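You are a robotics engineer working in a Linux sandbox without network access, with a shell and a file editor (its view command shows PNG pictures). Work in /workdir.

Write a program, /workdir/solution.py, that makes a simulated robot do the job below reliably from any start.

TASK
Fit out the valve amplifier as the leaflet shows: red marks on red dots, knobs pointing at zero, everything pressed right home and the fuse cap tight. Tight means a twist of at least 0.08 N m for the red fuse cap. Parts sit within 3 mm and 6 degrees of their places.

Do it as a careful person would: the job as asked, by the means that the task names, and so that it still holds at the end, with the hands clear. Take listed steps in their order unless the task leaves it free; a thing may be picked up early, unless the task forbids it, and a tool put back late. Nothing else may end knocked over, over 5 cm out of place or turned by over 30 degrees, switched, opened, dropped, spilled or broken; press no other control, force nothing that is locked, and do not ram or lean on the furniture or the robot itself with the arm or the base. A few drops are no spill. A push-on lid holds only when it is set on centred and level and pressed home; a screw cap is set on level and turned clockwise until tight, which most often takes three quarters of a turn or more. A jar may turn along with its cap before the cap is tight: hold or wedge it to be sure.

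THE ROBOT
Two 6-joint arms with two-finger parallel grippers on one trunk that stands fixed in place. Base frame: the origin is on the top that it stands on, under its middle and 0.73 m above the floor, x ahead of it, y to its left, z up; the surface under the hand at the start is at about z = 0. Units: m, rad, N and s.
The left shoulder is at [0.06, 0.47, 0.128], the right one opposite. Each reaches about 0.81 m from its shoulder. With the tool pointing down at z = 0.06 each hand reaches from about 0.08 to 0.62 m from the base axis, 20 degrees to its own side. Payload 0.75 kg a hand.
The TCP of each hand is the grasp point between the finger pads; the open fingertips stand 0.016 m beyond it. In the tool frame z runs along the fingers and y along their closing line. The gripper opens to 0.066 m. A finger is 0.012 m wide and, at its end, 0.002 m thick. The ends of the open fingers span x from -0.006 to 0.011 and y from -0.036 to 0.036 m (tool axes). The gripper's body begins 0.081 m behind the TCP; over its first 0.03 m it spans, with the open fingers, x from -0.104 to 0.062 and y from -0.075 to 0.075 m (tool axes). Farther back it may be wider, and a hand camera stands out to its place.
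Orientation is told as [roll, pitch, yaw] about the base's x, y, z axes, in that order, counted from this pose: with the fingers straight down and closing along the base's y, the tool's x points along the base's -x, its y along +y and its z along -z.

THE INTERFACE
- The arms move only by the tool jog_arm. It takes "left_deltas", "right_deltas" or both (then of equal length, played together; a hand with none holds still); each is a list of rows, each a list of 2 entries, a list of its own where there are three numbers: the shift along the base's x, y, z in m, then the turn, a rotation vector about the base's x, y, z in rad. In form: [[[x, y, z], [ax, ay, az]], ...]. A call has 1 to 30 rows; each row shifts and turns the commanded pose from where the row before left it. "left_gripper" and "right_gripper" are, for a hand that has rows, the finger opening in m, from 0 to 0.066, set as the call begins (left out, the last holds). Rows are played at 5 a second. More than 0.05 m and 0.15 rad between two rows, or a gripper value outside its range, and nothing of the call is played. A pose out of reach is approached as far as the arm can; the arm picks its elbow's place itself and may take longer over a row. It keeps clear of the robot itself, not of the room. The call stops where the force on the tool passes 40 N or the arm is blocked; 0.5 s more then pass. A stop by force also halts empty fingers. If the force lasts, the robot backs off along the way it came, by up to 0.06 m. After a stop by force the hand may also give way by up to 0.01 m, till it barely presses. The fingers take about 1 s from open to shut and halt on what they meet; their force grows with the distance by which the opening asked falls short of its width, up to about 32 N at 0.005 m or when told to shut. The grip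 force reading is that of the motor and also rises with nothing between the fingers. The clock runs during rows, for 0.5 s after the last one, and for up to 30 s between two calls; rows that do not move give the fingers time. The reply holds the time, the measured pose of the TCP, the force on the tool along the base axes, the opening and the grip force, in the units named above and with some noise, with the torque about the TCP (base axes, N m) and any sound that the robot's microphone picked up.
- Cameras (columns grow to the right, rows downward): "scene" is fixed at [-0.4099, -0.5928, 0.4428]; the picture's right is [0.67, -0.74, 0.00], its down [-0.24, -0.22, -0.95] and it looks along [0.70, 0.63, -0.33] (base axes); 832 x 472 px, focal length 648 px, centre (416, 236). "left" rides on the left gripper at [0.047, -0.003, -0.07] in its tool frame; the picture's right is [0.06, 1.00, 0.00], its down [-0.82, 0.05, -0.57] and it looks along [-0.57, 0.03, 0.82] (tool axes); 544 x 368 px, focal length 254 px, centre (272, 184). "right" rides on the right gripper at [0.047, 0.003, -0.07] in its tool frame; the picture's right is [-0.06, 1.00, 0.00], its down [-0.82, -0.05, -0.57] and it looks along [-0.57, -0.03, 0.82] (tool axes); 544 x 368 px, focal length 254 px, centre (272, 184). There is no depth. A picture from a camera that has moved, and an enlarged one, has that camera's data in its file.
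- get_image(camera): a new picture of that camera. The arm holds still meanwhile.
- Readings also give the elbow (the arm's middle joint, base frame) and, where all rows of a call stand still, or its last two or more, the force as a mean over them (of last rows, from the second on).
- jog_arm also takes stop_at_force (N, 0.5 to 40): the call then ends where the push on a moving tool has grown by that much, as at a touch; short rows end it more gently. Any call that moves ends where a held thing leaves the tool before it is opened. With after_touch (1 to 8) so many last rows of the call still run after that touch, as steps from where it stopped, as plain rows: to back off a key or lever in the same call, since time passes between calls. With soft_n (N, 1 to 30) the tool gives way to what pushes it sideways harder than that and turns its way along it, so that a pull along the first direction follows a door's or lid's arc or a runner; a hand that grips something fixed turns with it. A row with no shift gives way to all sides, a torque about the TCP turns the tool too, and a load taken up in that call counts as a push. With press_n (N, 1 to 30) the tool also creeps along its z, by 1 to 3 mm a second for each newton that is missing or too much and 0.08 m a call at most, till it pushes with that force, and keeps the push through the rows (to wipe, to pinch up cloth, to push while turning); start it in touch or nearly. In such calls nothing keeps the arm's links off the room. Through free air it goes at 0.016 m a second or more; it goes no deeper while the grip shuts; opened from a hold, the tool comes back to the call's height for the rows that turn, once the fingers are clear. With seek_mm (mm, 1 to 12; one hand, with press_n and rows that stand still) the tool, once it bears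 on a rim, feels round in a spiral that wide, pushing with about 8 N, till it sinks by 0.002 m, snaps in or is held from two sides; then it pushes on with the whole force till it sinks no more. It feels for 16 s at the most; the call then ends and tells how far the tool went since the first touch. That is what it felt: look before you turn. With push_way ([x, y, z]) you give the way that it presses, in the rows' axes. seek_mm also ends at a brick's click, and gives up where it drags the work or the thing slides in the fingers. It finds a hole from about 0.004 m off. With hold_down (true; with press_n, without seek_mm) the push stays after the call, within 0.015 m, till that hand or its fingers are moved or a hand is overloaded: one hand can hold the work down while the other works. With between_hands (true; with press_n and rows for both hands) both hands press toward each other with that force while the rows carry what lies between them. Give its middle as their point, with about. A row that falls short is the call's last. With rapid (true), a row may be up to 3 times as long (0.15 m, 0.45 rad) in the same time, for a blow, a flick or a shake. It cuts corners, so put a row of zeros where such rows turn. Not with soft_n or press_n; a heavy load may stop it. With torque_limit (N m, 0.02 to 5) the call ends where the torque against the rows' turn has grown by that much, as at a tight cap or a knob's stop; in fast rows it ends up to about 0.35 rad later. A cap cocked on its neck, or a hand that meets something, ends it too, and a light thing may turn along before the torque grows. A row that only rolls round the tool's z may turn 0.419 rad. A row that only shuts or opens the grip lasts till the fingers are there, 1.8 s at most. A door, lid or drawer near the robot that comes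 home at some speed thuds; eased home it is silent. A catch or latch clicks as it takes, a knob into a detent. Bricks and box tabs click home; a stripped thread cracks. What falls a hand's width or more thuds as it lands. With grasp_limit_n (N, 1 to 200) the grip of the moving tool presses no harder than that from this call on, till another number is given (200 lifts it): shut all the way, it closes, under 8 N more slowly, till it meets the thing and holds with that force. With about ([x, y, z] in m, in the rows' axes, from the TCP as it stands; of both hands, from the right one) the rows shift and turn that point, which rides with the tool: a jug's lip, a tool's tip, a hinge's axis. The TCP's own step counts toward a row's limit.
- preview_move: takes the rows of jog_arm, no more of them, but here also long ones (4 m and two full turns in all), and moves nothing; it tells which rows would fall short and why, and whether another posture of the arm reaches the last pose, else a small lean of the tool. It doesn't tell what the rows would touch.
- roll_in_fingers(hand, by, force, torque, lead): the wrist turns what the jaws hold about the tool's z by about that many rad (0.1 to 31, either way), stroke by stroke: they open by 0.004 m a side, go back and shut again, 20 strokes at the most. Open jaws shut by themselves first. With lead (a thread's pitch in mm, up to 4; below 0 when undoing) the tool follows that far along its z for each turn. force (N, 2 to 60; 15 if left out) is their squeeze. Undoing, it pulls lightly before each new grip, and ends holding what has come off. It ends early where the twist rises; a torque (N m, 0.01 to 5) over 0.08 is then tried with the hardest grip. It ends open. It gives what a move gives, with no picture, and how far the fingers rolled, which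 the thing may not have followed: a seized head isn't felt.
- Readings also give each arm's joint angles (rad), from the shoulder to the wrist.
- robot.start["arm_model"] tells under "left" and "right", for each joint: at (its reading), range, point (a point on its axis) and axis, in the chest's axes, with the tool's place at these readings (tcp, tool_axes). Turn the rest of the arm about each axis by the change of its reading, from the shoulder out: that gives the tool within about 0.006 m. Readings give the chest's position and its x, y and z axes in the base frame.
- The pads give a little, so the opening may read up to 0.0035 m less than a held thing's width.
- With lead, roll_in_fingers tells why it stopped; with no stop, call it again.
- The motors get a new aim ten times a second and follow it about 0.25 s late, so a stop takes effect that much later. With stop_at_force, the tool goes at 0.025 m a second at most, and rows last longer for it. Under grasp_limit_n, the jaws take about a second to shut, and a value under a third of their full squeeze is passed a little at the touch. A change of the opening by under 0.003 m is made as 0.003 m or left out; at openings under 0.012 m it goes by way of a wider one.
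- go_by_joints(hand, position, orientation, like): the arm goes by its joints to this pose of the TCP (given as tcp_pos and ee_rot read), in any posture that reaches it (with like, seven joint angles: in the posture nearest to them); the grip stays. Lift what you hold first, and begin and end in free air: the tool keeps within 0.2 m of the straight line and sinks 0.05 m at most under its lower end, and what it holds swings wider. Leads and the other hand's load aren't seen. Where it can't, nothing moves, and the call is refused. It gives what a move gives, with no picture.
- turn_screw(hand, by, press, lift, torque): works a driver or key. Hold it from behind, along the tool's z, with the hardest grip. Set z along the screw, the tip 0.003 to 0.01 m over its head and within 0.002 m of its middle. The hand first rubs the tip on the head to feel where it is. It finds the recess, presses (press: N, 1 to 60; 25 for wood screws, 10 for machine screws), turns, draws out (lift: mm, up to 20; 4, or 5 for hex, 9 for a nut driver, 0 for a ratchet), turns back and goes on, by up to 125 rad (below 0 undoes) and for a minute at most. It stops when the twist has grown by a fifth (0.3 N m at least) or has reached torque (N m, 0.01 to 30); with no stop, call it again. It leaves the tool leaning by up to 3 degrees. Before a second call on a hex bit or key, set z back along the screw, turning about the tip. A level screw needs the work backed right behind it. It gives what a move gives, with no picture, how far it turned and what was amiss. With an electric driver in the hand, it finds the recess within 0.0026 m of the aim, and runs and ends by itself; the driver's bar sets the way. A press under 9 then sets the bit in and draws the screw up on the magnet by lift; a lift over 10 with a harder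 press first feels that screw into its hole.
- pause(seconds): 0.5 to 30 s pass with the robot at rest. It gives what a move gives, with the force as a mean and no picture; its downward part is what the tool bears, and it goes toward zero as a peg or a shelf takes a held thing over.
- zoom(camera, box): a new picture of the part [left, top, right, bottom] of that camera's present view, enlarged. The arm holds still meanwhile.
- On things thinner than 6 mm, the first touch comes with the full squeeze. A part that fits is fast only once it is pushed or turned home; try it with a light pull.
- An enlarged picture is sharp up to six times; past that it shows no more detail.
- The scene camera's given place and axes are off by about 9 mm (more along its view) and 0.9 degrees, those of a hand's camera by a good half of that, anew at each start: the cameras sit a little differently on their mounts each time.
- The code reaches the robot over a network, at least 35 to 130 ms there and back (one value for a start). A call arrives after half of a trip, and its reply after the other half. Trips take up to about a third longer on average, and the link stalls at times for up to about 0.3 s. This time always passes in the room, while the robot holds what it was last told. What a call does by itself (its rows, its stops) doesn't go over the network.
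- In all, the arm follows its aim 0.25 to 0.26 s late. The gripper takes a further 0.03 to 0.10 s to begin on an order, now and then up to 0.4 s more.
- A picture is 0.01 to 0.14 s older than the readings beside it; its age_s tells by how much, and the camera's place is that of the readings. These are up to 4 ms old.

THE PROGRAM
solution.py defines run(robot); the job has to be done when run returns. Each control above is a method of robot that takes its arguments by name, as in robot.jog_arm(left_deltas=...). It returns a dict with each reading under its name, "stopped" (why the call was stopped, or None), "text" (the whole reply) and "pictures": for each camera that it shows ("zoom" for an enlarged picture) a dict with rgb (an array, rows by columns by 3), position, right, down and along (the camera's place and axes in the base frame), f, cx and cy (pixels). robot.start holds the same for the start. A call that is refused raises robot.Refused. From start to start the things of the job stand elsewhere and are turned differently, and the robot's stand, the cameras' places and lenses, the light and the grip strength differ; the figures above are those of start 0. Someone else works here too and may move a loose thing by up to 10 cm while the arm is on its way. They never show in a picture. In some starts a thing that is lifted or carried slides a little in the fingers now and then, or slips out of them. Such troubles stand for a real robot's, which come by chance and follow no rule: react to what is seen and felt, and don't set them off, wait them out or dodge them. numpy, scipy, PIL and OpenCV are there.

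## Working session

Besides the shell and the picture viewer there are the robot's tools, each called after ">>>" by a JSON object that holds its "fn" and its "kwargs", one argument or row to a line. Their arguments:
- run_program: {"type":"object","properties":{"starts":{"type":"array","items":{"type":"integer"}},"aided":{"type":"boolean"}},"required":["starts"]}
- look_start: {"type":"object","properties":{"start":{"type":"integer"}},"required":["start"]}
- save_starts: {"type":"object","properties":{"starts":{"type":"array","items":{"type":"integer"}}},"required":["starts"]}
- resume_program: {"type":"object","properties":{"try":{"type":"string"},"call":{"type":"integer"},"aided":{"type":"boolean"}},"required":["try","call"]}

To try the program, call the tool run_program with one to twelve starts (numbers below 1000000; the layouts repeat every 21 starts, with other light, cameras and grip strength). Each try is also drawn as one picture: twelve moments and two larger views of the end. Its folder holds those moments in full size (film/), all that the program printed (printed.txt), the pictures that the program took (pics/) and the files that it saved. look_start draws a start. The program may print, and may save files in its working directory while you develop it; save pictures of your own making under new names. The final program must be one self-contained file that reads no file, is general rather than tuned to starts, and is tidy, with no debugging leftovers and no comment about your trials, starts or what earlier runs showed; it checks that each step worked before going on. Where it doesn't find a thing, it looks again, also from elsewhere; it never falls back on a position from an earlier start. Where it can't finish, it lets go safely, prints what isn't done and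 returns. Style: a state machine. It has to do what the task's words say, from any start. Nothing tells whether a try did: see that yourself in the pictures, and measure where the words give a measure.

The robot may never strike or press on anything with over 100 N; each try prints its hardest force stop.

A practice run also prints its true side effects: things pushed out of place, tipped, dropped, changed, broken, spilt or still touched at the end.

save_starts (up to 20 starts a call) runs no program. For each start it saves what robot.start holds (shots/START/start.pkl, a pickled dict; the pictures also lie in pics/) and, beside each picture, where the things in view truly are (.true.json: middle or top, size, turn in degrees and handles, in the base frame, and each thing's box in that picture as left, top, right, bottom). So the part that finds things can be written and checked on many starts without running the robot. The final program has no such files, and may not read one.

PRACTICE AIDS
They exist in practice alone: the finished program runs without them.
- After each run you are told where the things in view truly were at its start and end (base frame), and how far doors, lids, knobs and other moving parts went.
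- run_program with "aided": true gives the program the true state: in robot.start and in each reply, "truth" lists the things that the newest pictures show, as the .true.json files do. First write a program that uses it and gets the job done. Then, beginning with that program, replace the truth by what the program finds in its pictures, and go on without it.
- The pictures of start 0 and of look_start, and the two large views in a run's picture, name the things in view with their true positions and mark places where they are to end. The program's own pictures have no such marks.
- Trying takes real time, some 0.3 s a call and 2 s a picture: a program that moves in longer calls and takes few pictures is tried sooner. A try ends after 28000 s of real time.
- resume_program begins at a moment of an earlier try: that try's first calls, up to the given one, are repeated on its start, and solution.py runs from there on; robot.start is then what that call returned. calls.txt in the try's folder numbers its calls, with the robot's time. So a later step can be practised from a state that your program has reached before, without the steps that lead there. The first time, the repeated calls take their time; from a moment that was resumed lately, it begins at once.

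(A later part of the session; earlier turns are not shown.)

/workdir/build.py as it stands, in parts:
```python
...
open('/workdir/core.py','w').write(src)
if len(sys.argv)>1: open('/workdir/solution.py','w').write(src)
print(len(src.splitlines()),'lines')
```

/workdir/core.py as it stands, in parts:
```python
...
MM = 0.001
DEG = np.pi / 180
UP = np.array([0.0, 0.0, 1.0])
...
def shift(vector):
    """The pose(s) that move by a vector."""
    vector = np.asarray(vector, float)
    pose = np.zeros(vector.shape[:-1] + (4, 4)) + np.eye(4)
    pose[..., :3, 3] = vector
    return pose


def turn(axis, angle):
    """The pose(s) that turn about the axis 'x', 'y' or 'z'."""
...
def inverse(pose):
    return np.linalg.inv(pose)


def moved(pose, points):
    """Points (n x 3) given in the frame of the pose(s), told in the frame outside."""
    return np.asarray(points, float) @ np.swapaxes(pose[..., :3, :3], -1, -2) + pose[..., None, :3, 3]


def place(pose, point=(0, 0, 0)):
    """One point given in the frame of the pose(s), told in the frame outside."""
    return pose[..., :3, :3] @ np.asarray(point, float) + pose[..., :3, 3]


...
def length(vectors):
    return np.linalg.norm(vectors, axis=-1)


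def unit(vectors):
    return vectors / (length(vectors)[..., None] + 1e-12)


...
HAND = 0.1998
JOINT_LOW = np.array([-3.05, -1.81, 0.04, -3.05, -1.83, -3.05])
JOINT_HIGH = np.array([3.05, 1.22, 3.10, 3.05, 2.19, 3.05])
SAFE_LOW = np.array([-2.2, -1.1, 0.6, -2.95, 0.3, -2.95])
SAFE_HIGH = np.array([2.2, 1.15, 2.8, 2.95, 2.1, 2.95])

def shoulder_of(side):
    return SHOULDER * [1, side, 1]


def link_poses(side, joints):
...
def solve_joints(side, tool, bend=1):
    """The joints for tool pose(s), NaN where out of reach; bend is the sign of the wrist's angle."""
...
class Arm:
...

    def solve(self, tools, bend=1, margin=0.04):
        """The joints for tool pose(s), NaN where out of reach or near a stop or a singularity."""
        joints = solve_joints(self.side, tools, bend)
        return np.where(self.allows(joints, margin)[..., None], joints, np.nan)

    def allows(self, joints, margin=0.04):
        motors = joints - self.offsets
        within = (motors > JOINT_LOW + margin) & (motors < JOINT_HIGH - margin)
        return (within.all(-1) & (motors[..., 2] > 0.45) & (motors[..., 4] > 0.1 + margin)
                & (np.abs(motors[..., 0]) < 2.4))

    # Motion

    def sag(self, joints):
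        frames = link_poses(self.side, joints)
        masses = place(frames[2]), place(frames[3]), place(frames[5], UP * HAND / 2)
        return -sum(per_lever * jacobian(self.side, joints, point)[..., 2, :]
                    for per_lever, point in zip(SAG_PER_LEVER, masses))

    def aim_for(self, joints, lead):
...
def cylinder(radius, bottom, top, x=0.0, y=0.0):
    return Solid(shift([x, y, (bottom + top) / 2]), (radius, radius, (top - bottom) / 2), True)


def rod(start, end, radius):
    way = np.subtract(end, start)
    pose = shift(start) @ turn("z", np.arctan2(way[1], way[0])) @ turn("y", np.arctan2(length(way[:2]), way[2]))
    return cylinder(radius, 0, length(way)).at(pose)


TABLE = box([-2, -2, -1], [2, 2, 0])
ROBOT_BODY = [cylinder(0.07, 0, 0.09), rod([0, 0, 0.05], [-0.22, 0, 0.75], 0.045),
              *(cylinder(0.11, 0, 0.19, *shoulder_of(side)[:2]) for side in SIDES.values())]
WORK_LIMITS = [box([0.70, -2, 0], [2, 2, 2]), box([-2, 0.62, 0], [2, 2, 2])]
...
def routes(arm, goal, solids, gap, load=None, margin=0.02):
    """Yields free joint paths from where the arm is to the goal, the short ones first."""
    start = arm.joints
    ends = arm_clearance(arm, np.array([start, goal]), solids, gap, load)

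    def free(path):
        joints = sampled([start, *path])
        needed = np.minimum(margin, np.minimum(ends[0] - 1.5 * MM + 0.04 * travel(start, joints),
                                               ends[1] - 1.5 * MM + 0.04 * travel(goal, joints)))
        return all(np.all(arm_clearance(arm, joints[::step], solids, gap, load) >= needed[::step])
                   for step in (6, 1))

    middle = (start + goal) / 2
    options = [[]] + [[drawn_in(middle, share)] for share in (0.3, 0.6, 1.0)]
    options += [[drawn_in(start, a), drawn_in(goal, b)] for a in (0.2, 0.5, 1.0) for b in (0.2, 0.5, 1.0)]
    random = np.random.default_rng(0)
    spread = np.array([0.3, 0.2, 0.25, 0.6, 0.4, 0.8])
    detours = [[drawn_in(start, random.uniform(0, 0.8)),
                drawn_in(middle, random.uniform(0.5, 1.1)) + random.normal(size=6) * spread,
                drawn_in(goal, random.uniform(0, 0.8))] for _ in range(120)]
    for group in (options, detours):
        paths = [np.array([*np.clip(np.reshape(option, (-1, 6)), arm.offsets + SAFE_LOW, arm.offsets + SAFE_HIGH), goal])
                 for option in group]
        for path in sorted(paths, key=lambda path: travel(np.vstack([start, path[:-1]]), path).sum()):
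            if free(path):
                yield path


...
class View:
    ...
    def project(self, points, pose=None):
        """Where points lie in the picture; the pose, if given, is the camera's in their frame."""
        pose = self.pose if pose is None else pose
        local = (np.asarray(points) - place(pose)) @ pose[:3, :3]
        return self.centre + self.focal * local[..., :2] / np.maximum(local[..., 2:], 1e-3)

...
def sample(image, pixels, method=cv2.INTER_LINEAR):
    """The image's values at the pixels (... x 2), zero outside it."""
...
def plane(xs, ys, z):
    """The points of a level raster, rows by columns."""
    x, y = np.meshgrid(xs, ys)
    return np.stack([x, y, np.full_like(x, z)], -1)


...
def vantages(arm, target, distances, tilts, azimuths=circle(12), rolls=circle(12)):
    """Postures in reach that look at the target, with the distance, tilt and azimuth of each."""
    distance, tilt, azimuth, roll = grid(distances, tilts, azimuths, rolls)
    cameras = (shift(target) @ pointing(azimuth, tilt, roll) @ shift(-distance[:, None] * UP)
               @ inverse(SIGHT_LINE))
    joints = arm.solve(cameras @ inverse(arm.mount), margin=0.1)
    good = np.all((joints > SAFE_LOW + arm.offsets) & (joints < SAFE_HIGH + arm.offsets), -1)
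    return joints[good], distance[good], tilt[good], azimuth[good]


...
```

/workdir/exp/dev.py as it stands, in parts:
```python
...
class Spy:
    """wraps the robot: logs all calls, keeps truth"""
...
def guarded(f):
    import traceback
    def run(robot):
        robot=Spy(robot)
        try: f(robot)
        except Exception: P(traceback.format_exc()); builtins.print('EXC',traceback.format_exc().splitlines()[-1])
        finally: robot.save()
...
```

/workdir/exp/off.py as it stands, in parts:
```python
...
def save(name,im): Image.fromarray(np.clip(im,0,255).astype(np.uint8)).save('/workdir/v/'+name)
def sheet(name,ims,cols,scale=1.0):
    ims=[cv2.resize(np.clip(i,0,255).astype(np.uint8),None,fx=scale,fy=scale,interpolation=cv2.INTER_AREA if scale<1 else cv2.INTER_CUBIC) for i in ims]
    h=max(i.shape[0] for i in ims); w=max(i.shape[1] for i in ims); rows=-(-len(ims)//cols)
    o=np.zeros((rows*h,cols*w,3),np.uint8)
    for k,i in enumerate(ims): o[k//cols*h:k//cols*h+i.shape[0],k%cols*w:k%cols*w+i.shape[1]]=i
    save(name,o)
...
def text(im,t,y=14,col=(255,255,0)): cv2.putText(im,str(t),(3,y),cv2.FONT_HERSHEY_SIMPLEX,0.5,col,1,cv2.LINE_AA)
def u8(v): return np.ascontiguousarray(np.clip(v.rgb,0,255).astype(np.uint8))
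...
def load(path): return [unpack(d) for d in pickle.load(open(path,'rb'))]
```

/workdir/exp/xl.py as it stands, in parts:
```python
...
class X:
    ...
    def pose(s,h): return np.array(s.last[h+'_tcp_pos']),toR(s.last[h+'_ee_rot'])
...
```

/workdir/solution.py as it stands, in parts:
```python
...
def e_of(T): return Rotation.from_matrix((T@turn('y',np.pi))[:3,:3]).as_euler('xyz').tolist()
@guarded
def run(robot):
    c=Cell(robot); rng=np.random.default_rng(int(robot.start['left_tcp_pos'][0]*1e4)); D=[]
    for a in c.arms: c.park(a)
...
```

```bash
cd /workdir
python3 - <<'EOF'
import re
s=open('src/20_kinematics.py').read()
a=s.index('JOINT_LOW'); b=s.index('\n\n\ndef shoulder_of')
s=s[:a]+'''# The ranges that are used: short of the stops, of the robot's body and of the singular postures.
JOINT_LOW = np.array([-1.33, -1.2, 0.5, -3.02, 0.15, -3.02])
JOINT_HIGH = np.array([1.33, 1.2, 2.9, 3.02, 2.16, 3.02])'''+s[b:]
open('src/20_kinematics.py','w').write(s)
s=open('src/30_arm.py').read()
a=s.index('    def solve(self'); b=s.index('    # Motion')
s=s[:a]+'''    def solve(self, tools, margin=0.0):
        """The joints for tool pose(s), NaN where out of reach or within the margin of a limit."""
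        joints = solve_joints(self.side, tools)
        return np.where(self.leeway(joints)[..., None] >= margin, joints, np.nan)

    def leeway(self, joints):
        motors = joints - self.offsets
        return np.minimum(motors - JOINT_LOW, JOINT_HIGH - motors).min(-1)

    def within_range(self, joints):
        return np.clip(joints, JOINT_LOW + self.offsets + 0.1, JOINT_HIGH + self.offsets - 0.1)

'''+s[b:]
open('src/30_arm.py','w').write(s)
s=open('src/40_space.py').read()
s=s.replace('''np.array([*np.clip(np.reshape(option, (-1, 6)), arm.offsets + SAFE_LOW, arm.offsets + SAFE_HIGH), goal])
                 for option in group]''','''np.array([*arm.within_range(np.reshape(option, (-1, 6))), goal]) for option in group]''')
s=s.replace('''ROBOT_BODY = [cylinder(0.07, 0, 0.09), rod([0, 0, 0.05], [-0.22, 0, 0.75], 0.045),
              *(cylinder(0.11, 0, 0.19,''','''ROBOT_BODY = [cylinder(0.055, 0, 0.09), rod([0, 0, 0.05], [-0.22, 0, 0.75], 0.035),
              *(cylinder(0.10, 0, 0.17,''')
open('src/40_space.py','w').write(s)
s=open('src/60_looking.py').read()
s=s.replace('''margin=0.1)
    good = np.all((joints > SAFE_LOW + arm.offsets) & (joints < SAFE_HIGH + arm.offsets), -1)
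''','''margin=0.06)
    good = np.isfinite(joints[:, 0])
''')
open('src/60_looking.py','w').write(s)
s=open('exp/collect.py').read()
s=s.replace("def run(robot):\n    robot=Spy(robot); ","@guarded\ndef run(robot):\n    ")
open('solution.py','w').write(s); open('exp/collect.py','w').write(s)
EOF
python3 build.py
```

```text
914 lines
```

>>> {"fn": "run_program", "kwargs": {
  "starts": [2,3],
  "aided": true
}}

```text
start 2: the program ran to its end; ended at 300 s after 212 calls; force stops 0; side effects: none; picture: runs/014_start2/film.png
truly, at the start (base frame, m): amplifier chassis middle [0.345, 0.003, 0.048], turned -91.0 degrees; small valve middle [0.396, 0.388, 0.015], turned 37.0 degrees; small valve middle [0.1, 0.224, 0.015], turned -143.0 degrees; large valve middle [0.401, 0.251, 0.018], turned -30.0 degrees; blue can capacitor middle [0.126, 0.342, 0.017], turned -9.0 degrees; red fuse cap middle [0.259, -0.341, 0.011], turned 141.0 degrees; large cream knob middle [0.097, 0.093, 0.01], turned 88.0 degrees; small cream knob middle [0.161, 0.131, 0.01], turned -153.0 degrees; valve guard middle [0.369, -0.283, 0.072], turned -92.0 degrees; beech fuse block middle [0.18, -0.12, 0.008], turned -95.0 degrees; beech valve block middle [0.305, 0.27, 0.011], turned -90.0 degrees; leaflet middle [0.569, 0.119, 0.133], turned -87.0 degrees; green dotted key middle [0.365, -0.398, 0.009], turned -89.0 degrees; purple dotted key middle [0.365, -0.452, 0.009], turned -90.0 degrees; black key middle [0.22, -0.445, 0.015], turned -89.0 degrees
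truly, at the end (base frame, m): amplifier chassis middle [0.345, 0.003, 0.048], turned -91.0 degrees; small valve middle [0.396, 0.388, 0.015], turned 37.0 degrees; small valve middle [0.1, 0.224, 0.015], turned -143.0 degrees; large valve middle [0.401, 0.251, 0.018], turned -30.0 degrees; blue can capacitor middle [0.126, 0.342, 0.017], turned -9.0 degrees; red fuse cap middle [0.259, -0.341, 0.011], turned 141.0 degrees; large cream knob middle [0.097, 0.093, 0.01], turned 88.0 degrees; small cream knob middle [0.161, 0.131, 0.01], turned -153.0 degrees; valve guard middle [0.369, -0.283, 0.072], turned -92.0 degrees; beech valve block middle [0.305, 0.27, 0.011], turned -90.0 degrees; black key middle [0.22, -0.445, 0.015], turned -89.0 degrees; black key middle [0.22, -0.5, 0.015], turned -92.0 degrees; leaflet middle [0.569, 0.119, 0.133], turned -87.0 degrees; purple dotted key middle [0.365, -0.452, 0.009], turned -90.0 degrees; green dotted key middle [0.365, -0.398, 0.009], turned -89.0 degrees; black key middle [0.22, -0.555, 0.015], turned -86.0 degrees

start 3: the program ran to its end; ended at 305 s after 203 calls; force stops 0; side effects: none; picture: runs/014_start3/film.png
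truly, at the start (base frame, m): amplifier chassis middle [0.361, 0.006, 0.048], turned -85.0 degrees; small valve middle [0.163, 0.281, 0.015], turned -21.0 degrees; small valve middle [0.219, 0.139, 0.015], turned 9.0 degrees; large valve middle [0.338, 0.237, 0.059], turned -105.0 degrees; blue can capacitor middle [0.433, 0.294, 0.017], turned 26.0 degrees; red fuse cap middle [0.199, -0.287, 0.011], turned 103.0 degrees; large cream knob middle [0.037, 0.081, 0.01], turned 114.0 degrees; small cream knob middle [0.2, 0.023, 0.01], turned 140.0 degrees; valve guard middle [0.34, -0.283, 0.032], turned -70.0 degrees; beech valve block middle [0.305, 0.27, 0.011], turned -90.0 degrees; beech fuse block middle [0.179, -0.133, 0.008], turned -87.0 degrees; leaflet middle [0.582, 0.029, 0.133], turned -91.0 degrees; green dotted key middle [0.365, -0.398, 0.009], turned -89.0 degrees
truly, at the end (base frame, m): amplifier chassis middle [0.361, 0.006, 0.048], turned -85.0 degrees; small valve middle [0.163, 0.281, 0.015], turned -21.0 degrees; small valve middle [0.219, 0.139, 0.015], turned 9.0 degrees; large valve middle [0.338, 0.237, 0.059], turned -105.0 degrees; blue can capacitor middle [0.433, 0.294, 0.017], turned 26.0 degrees; red fuse cap middle [0.199, -0.287, 0.011], turned 103.0 degrees; large cream knob middle [0.037, 0.081, 0.01], turned 114.0 degrees; small cream knob middle [0.2, 0.023, 0.01], turned 140.0 degrees; valve guard middle [0.34, -0.283, 0.032], turned -70.0 degrees; beech valve block middle [0.305, 0.27, 0.011], turned -90.0 degrees; black key middle [0.22, -0.445, 0.015], turned -89.0 degrees; black key middle [0.22, -0.5, 0.015], turned -92.0 degrees; purple dotted key middle [0.365, -0.452, 0.009], turned -90.0 degrees; green dotted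 key middle [0.365, -0.398, 0.009], turned -89.0 degrees; black key middle [0.22, -0.555, 0.015], turned -86.0 degrees; orange dotted key middle [0.365, -0.506, 0.009], turned -91.0 degrees
```

```bash
cd /workdir; for s in 2 3; do cut -c1-200 runs/014_start$s/log.txt | tr -s ' '; done
```

```text
err [0.28 1.08 0.34 1.11 0.56 0.76 0.44 0.44 1.11 0.56 0.61 0.26 0.86 0.68 0.5 0.49 1.8 0.86] cpu 27.382201376 t 132.8
left [ 11.01 -3.96 -0.56 -48.61 -6.83 22.85] [-2.74 3.74 8.22 -1.33 -1.68 1.28]
right [-27.15 -4.97 6.13 49.05 30.01 27.24] [ 2.11 -2.85 13.41 -1.88 -0.74 -0.13]
left [-0.55 -0.43 2.38 -1. 0.6 -1.77] [ 344.86 -0.27 -0.02 1.16 0.48 -1598.39]
left [-0.32 0.56 0.7 -0.77 1.99 -0.9 ] [ 345.06 -0.34 0.19 3.86 2.75 -1597.86]
left [-1.21 -0.48 2.41 0.88 0.45 2.11] [ 345.29 0.11 0.02 -1.4 0.5 -1595.63]
left [-0.41 0.07 1.64 -0.68 1.26 2.88] [ 345.28 -0.02 -0.21 4.68 1.37 -1596.03]
left [-1.2 -0.24 1.94 0.38 0.87 -2.81] [ 344.87 0.23 -0.21 1.46 1.81 -1597.25]
left [-0.65 0.11 1.4 -0.36 1.34 -2.96] [ 345.03 -0.13 0.19 3.28 -0.31 -1596.21]
left [-1.22 0.43 0.62 0.28 1.89 -2.59] [ 344.05 -0.49 0.38 0.94 0.4 -1598.92]
left [-0.86 -0.43 1.91 -0.03 1.06 1.11] [ 344.66 -0.52 0.08 1.92 0.31 -1597.04]
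left [-0.12 -0.05 1.83 -0.95 1.43 -1.03] [ 344.6 -0.04 -0.41 3.25 3.22 -1598.53]
right [ 1.2 -0.26 2.18 -0.46 0.39 -1.98] [ 345.3 1.78 0.22 -0.75 -2.15 -1611.2 ]
right [ 0.74 -0.16 2.09 0.91 0.63 2.49] [ 343.7 2.02 -0.43 -0.56 -1.88 -1607.58]
right [0.51 0.44 0.92 0.77 1.71 1.36] [ 344.52 2.78 -0.17 0.48 -0.75 -1608.8 ]
right [ 1.15 0.03 1.31 -0.03 1.28 2.63] [ 343.55 2.06 0.22 -2.9 2.3 -1605.51]
right [ 0.69 0.13 1.55 0.61 1.12 -2.62] [ 344.14 1.93 -0.11 0.67 -2.94 -1608.25]
right [ 1.19 0.1 1.43 -0.17 1.12 -2.34] [ 344.08 2.01 0.29 -1.74 0.57 -1607.04]
right [ 1.21 -0.24 2.11 -0.27 0.45 2.44] [ 344.4 2.06 0.21 -1.95 0.34 -1606.59]
right [ 0.44 -0.02 1.74 0.9 1.28 0.89] [ 344.37 1.12 -1.16 -1.63 -5.91 -1607.65]
right [0.99 0.66 0.62 0.17 1.67 2.94] [ 344.31 2.09 0.64 -1.37 2.2 -1607.6 ]
[{'name': 'amplifier chassis', 'centre': [0.345, 0.003, 0.048], 'size': [0.304, 0.154, 0.095], 'yaw': -91.0, 'tilt': 0, 'foot_top_z': [0.0, 0.095]}]
survey 6 t 154.6 27.623667235000003
survey 7 t 225.5 28.23392739
t 299.9 28.835197674
err [0.78 0.65 1.24 0.26 0.63 0.32 0.33 0.5 1.08 0.64 0.33 0.36 1.19 0.56 0.76 0.24 0.53 0.6 ] cpu 25.593758981 t 137.4
left [ 22.74 -2.75 0.11 -75.64 -18.56 -25.11] [-2.37 2.91 8.96 -0.74 1.26 0.77]
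right [ 4.78 2.05 2.03 -40.41 -1.65 46.17] [-1.79 -1.54 -2.81 -0.52 -3.17 0.96]
left [-0.45 -0.39 2.35 -1.04 0.67 -1.67] [ 364. 1.93 -0.37 2.96 0.72 -1478.27]
left [-1.1 -0.49 2.42 0.71 0.38 2.33] [ 363.86 1.67 -0.03 -2.39 1.52 -1477.16]
left [-0.25 0.12 1.39 -0.66 1.51 2.88] [ 364.3 2.27 -0.65 4.17 1.99 -1478.01]
left [-0.53 0.18 1.08 -0.39 1.62 -2.94] [ 362.96 1.3 0.24 0.39 0.12 -1479.91]
left [-1.12 -0.25 1.94 0.32 0.84 -2.72] [ 363.31 1.41 -0.23 -1.64 1.99 -1478.3 ]
left [-1.16 0.53 0.7 0.33 1.81 -2.94] [ 363.85 1.22 0.06 -0.66 -1.22 -1480.65]
left [-0.78 -0.42 1.91 -0.09 1.04 1.22] [ 363.42 1.17 0.04 0.39 1.39 -1478.66]
left [-0.77 0.65 0.63 -0.18 1.84 2.36] [ 363.61 1.72 0.4 0.79 1.04 -1479.96]
left [-0.08 0.01 1.76 -0.94 1.45 -1.01] [ 363.73 1.54 -0.27 4.09 -2.03 -1481.79]
right [ 1.27 0.7 0.59 -0.3 1.66 -2.4 ] [ 363.49 1.62 0.08 -2.08 1.89 -1481.6 ]
right [ 1.18 -0.21 2.14 -0.41 0.37 -2.04] [ 363.71 1.63 -0.15 -1.05 -0.78 -1482.1 ]
right [ 0.75 -0.12 2.05 0.89 0.63 2.51] [ 363.1 1.59 0.04 1.18 -1.04 -1479.58]
right [0.52 0.5 0.82 0.78 1.74 1.39] [ 363.25 2.06 0.59 1.23 4.36 -1483.53]
right [ 1.13 0.09 1.24 -0.02 1.3 2.61] [ 363.47 2.02 -0.17 0.81 2.21 -1481.72]
right [ 0.78 0.19 1.38 0.45 1.17 -2.84] [ 363.35 1.87 0.45 1.06 2.45 -1482.58]
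right [ 1.24 -0.08 1.53 -0.26 1.16 -1.47] [ 363.58 2. 0.13 -0.85 0.18 -1482.78]
right [ 1.27 -0.38 2.05 -0.26 0.65 2.45] [ 363.65 1.66 0.04 -1.05 -2.07 -1481.47]
right [0.47 0.11 1.53 0.81 1.28 2.68] [ 363.89 0.55 -0.59 -0.09 -0.36 -1483.5 ]
[{'name': 'amplifier chassis', 'centre': [0.361, 0.006, 0.048], 'size': [0.304, 0.154, 0.095], 'yaw': -85.0, 'tilt': 0, 'foot_top_z': [0.0, 0.095]}]
survey 5 t 155.5 25.816496864
survey 7 t 227.5 26.444686975
large cream knob no free posture for the left arm
t 305.3 27.0207357
```

```bash
cd /workdir/exp; cat > t3.py <<'EOF'
from off import *
V=load('/workdir/runs/014_start3/views.pkl')
sheet('a.png',[u8(v) for v in V if v.tag=='survey'],3,0.9)
W=[v for v in V if v.tag not in('survey','cal')]
ims=[]
for k,v in enumerate(W):
    im=u8(v); text(im,(k,v.tag)); ims.append(im[:,70:-70] if 0 else im)
sheet('b.png',ims,6,0.6)
EOF
python3 t3.py
```

```text
(no output)
```

View /workdir/v/a.png

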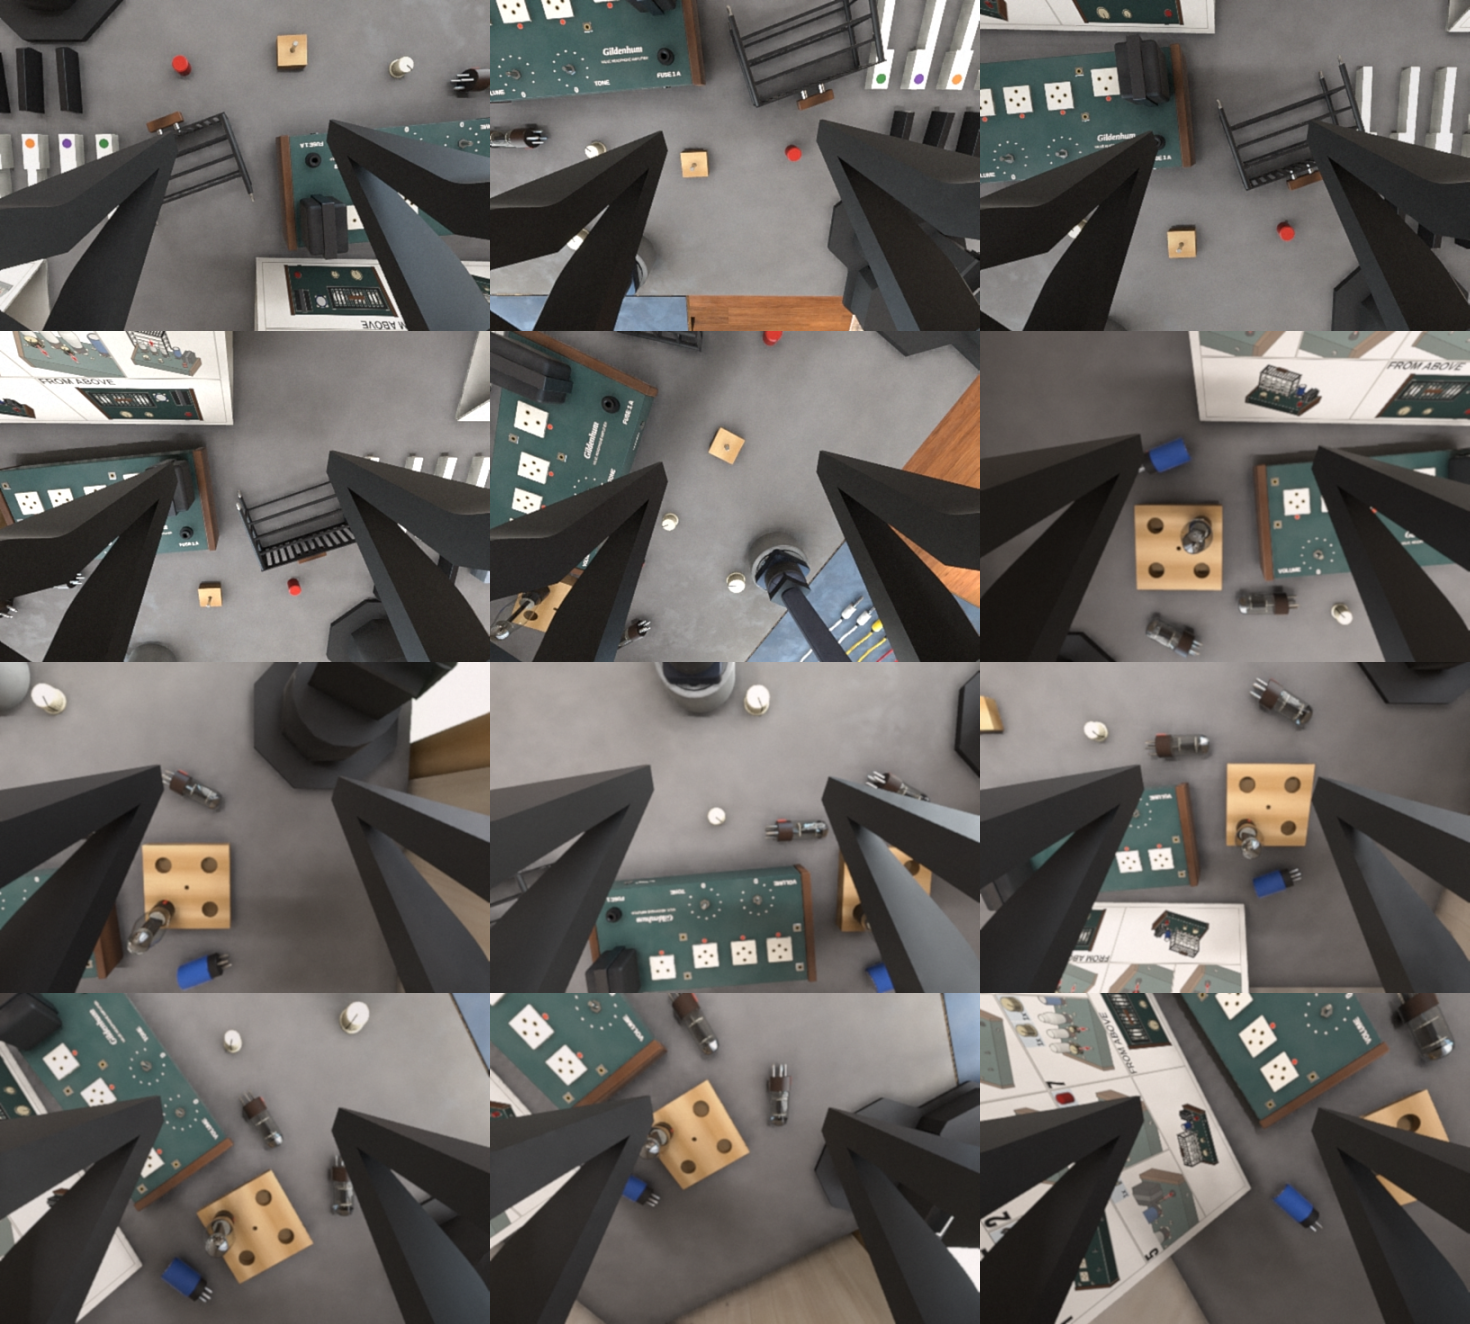

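View /workdir/v/b.png

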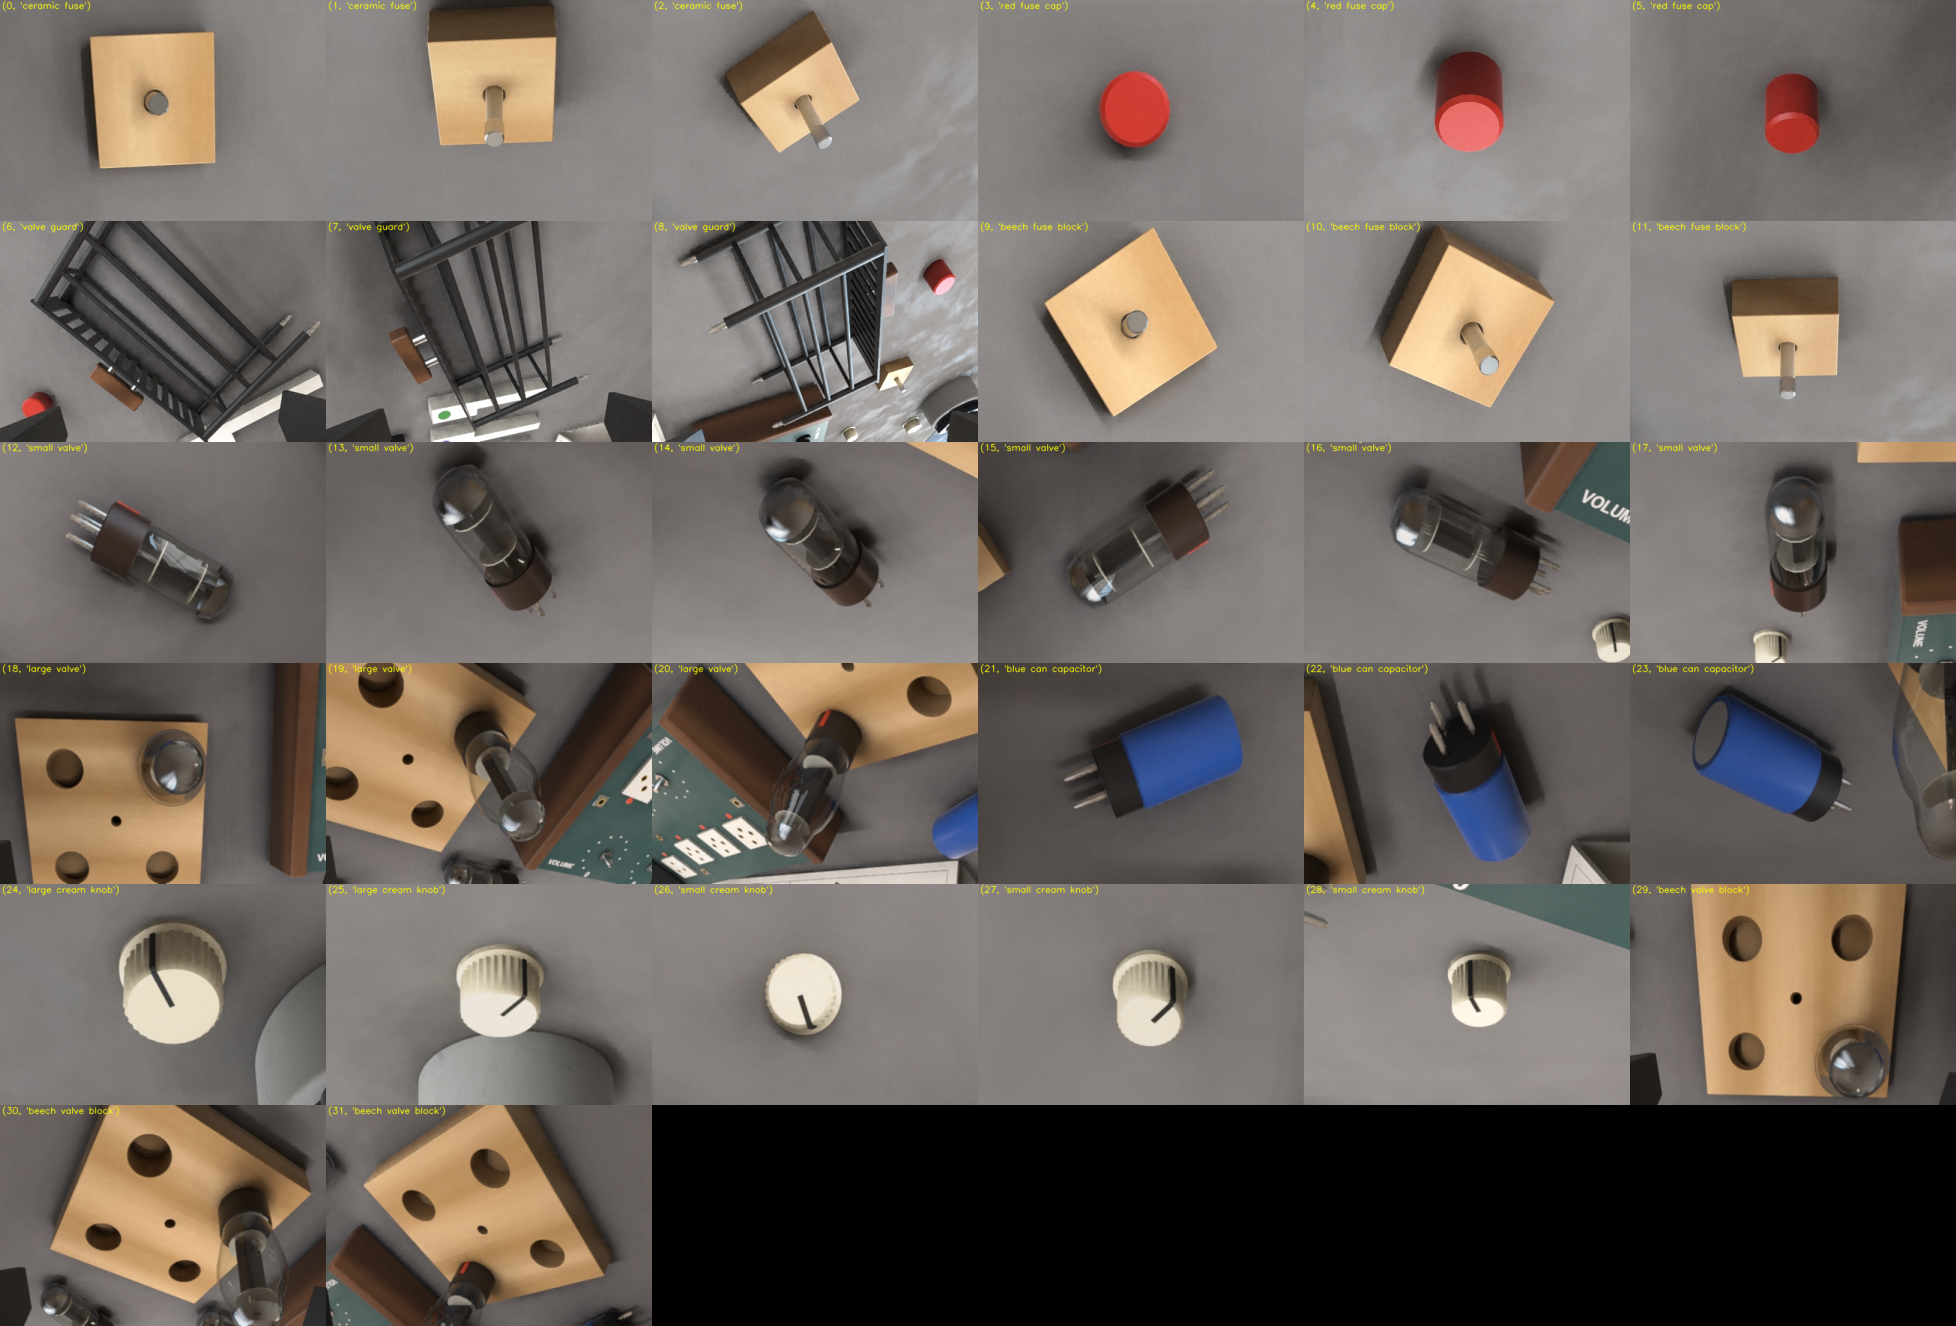

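```bash
cd /workdir/exp; cat >> off.py <<'EOF'
def rect(v,T,xr,yr,ppm=6,gamma=0.7,gridstep=5):
    """plane z=0 of pose T, mm ranges; x right, y up"""
    xs=np.arange(xr[0]*ppm,xr[1]*ppm)/ppm; ys=np.arange(yr[1]*ppm,yr[0]*ppm,-1)/ppm
    im=sample(v.rgb,v.project(moved(T,plane(xs*MM,ys*MM,0.0))),cv2.INTER_CUBIC)
    im=np.ascontiguousarray(np.clip(255*(np.clip(im,0,255)/255)**gamma*1.1,0,255).astype(np.uint8)); o=im.copy()
    for x in range(-300,300,gridstep):
        if xr[0]<x<xr[1]:
            c=int((x-xr[0])*ppm); cv2.line(o,(c,0),(c,im.shape[0]),(0,255,255) if x%(2*gridstep)==0 else (0,120,160),1)
            if x%(2*gridstep)==0: cv2.putText(im,str(x),(c+1,10),0,0.35,(255,255,0),1,cv2.LINE_AA); cv2.putText(o,str(x),(c+1,10),0,0.35,(255,255,0),1,cv2.LINE_AA)
        if yr[0]<x<yr[1]:
            c=int((yr[1]-x)*ppm); cv2.line(o,(0,c),(im.shape[1],c),(0,255,255) if x%(2*gridstep)==0 else (0,120,160),1)
            if x%(2*gridstep)==0: cv2.putText(im,str(x),(1,c-1),0,0.35,(255,255,0),1,cv2.LINE_AA); cv2.putText(o,str(x),(1,c-1),0,0.35,(255,255,0),1,cv2.LINE_AA)
    return cv2.addWeighted(im,0.7,o,0.3,0)
EOF
cat > t4.py <<'EOF'
from off import *
V=load('/workdir/runs/014_start2/views.pkl')+load('/workdir/runs/014_start3/views.pkl')
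ims=[]
for name in('small valve','large valve','blue can capacitor'):
    W=[v for v in V if v.tag==name and v.thing['tilt']>45]
    W.sort(key=lambda v:-unit(place(v.pose)-v.thing['centre'])[2])
    for v in W[:2]:
        t=v.thing; c=np.array(t['centre'])
        # find axis by PCA of dark pixels
        g=plane(np.arange(-60,60)*MM,np.arange(-60,60)*MM,0.0); im=sample(v.rgb,v.project(g+c)); bg=np.median(im[im.sum(-1)>0],0)
        w=(np.abs(im-bg).max(-1)>0.25*bg.mean())&(im.sum(-1)>0)&(length(g)<0.055); p=g[w][:,:2]; e=np.linalg.eigh(np.cov(p.T))[1][:,1]; a=np.arctan2(e[1],e[0])
        T=shift(c)@turn('z',a); d=unit(inverse(T)[:3,:3]@(place(v.pose)-c)); T=T@turn('x',-np.arctan2(d[1],d[2]))
        print(name,t['yaw'],a/DEG,d)
        ims.append(rect(v,T,(-60,60),(-28,28),7))
sheet('a.png',ims,2)
EOF
python3 t4.py
```

```text
small valve -21.0 63.22108047423688 [ 0.   -0.09  1.  ]
small valve 37.0 133.42500131965696 [-0.02 -0.09  1.  ]
large valve -30.0 130.84458356272148 [ 0.07 -0.06  1.  ]
large valve -30.0 81.53259227977719 [0.63 0.09 0.77]
blue can capacitor 26.0 106.64428207114442 [0.08 0.03 1.  ]
blue can capacitor -9.0 96.3043508523149 [-0.09  0.01  1.  ]
```

View /workdir/v/a.png

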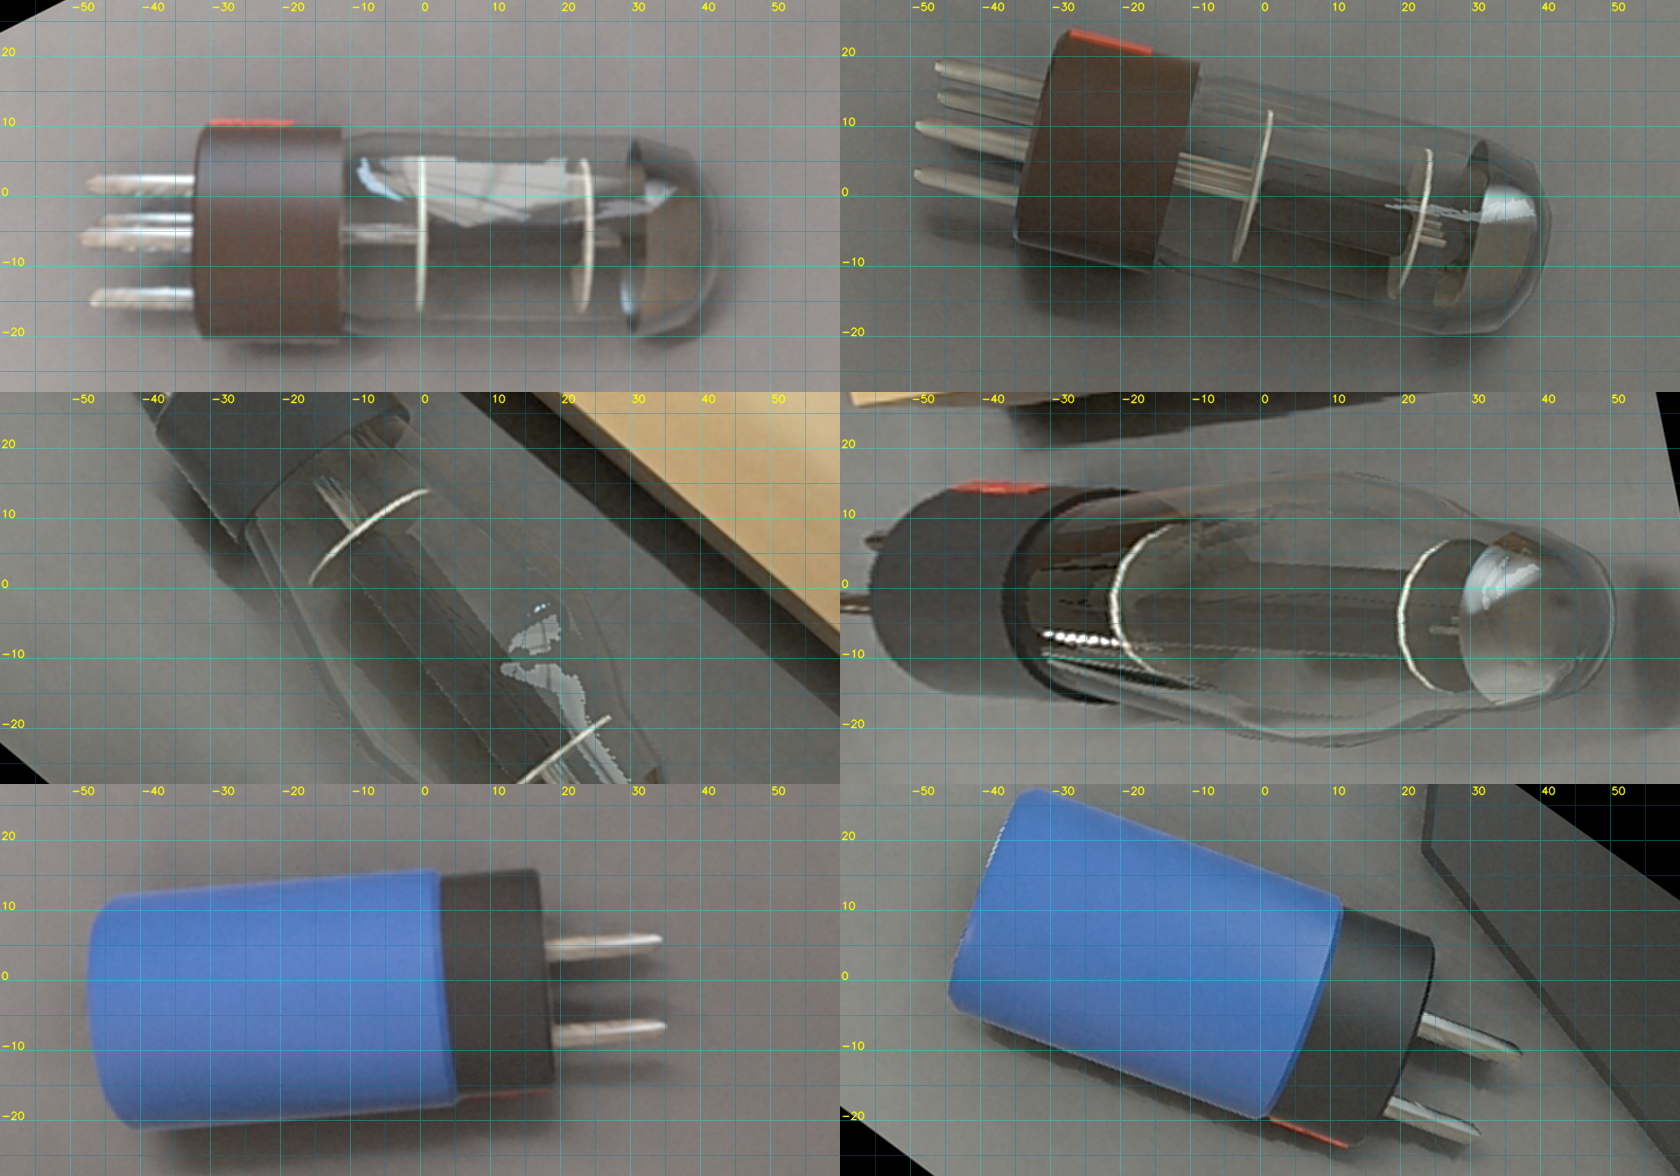

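```bash
cd /workdir/exp; cat > t4.py <<'EOF'
from off import *
V=load('/workdir/runs/014_start2/views.pkl')+load('/workdir/runs/014_start3/views.pkl')
ims=[]
v=[v for v in V if v.tag=='large valve'][0]; c=np.array(v.thing['centre'])
ims.append(rect(v,shift(c)@turn('z',79*DEG),(-60,60),(-28,28),7))
def side(v,xr,yr,ppm,off=(0,0)):
    c=np.array(v.thing['centre'])*[1,1,0]+[*off,0]; d=c-place(v.pose); T=shift(c)@turn('z',np.arctan2(d[1],d[0])-np.pi/2)@turn('x',np.pi/2)
    return rect(v,T,xr,yr,ppm)
sheet('a.png',ims,1)
ims=[]
for name in('ceramic fuse','red fuse cap','large cream knob','small cream knob'):
    W=[v for v in V if v.tag==name]
    v=max(W,key=lambda v:unit(place(v.pose)-v.thing['centre'])[2])
    ims.append(rect(v,shift(np.array(v.thing['centre'])*[1,1,0]+UP*v.thing['foot_top_z'][1]),(-24,24),(-24,24),9))
for name in('ceramic fuse','red fuse cap','large cream knob','small cream knob'):
    W=[v for v in V if v.tag==name]
    v=min(W,key=lambda v:unit(place(v.pose)-v.thing['centre'])[2]); print(name,unit(place(v.pose)-v.thing['centre']))
    ims.append(side(v,(-24,24),(-14,44),9))
im=np.array(Image.open('/workdir/v/a.png'))
sheet('b.png',ims,4)
b=np.array(Image.open('/workdir/v/b.png')); o=np.zeros((b.shape[0]+im.shape[0],b.shape[1],3),np.uint8); o[:b.shape[0]]=b; o[b.shape[0]:,:im.shape[1]]=im; save('a.png',o)
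ims=[u8(v) for v in V if v.tag=='valve guard']; sheet('b.png',ims,3,1.1)
EOF
python3 t4.py
```

```text
ceramic fuse [ 0.   -0.82  0.57]
red fuse cap [-0.01  0.7   0.71]
large cream knob [0.41 0.71 0.57]
small cream knob [0.   0.82 0.58]
```

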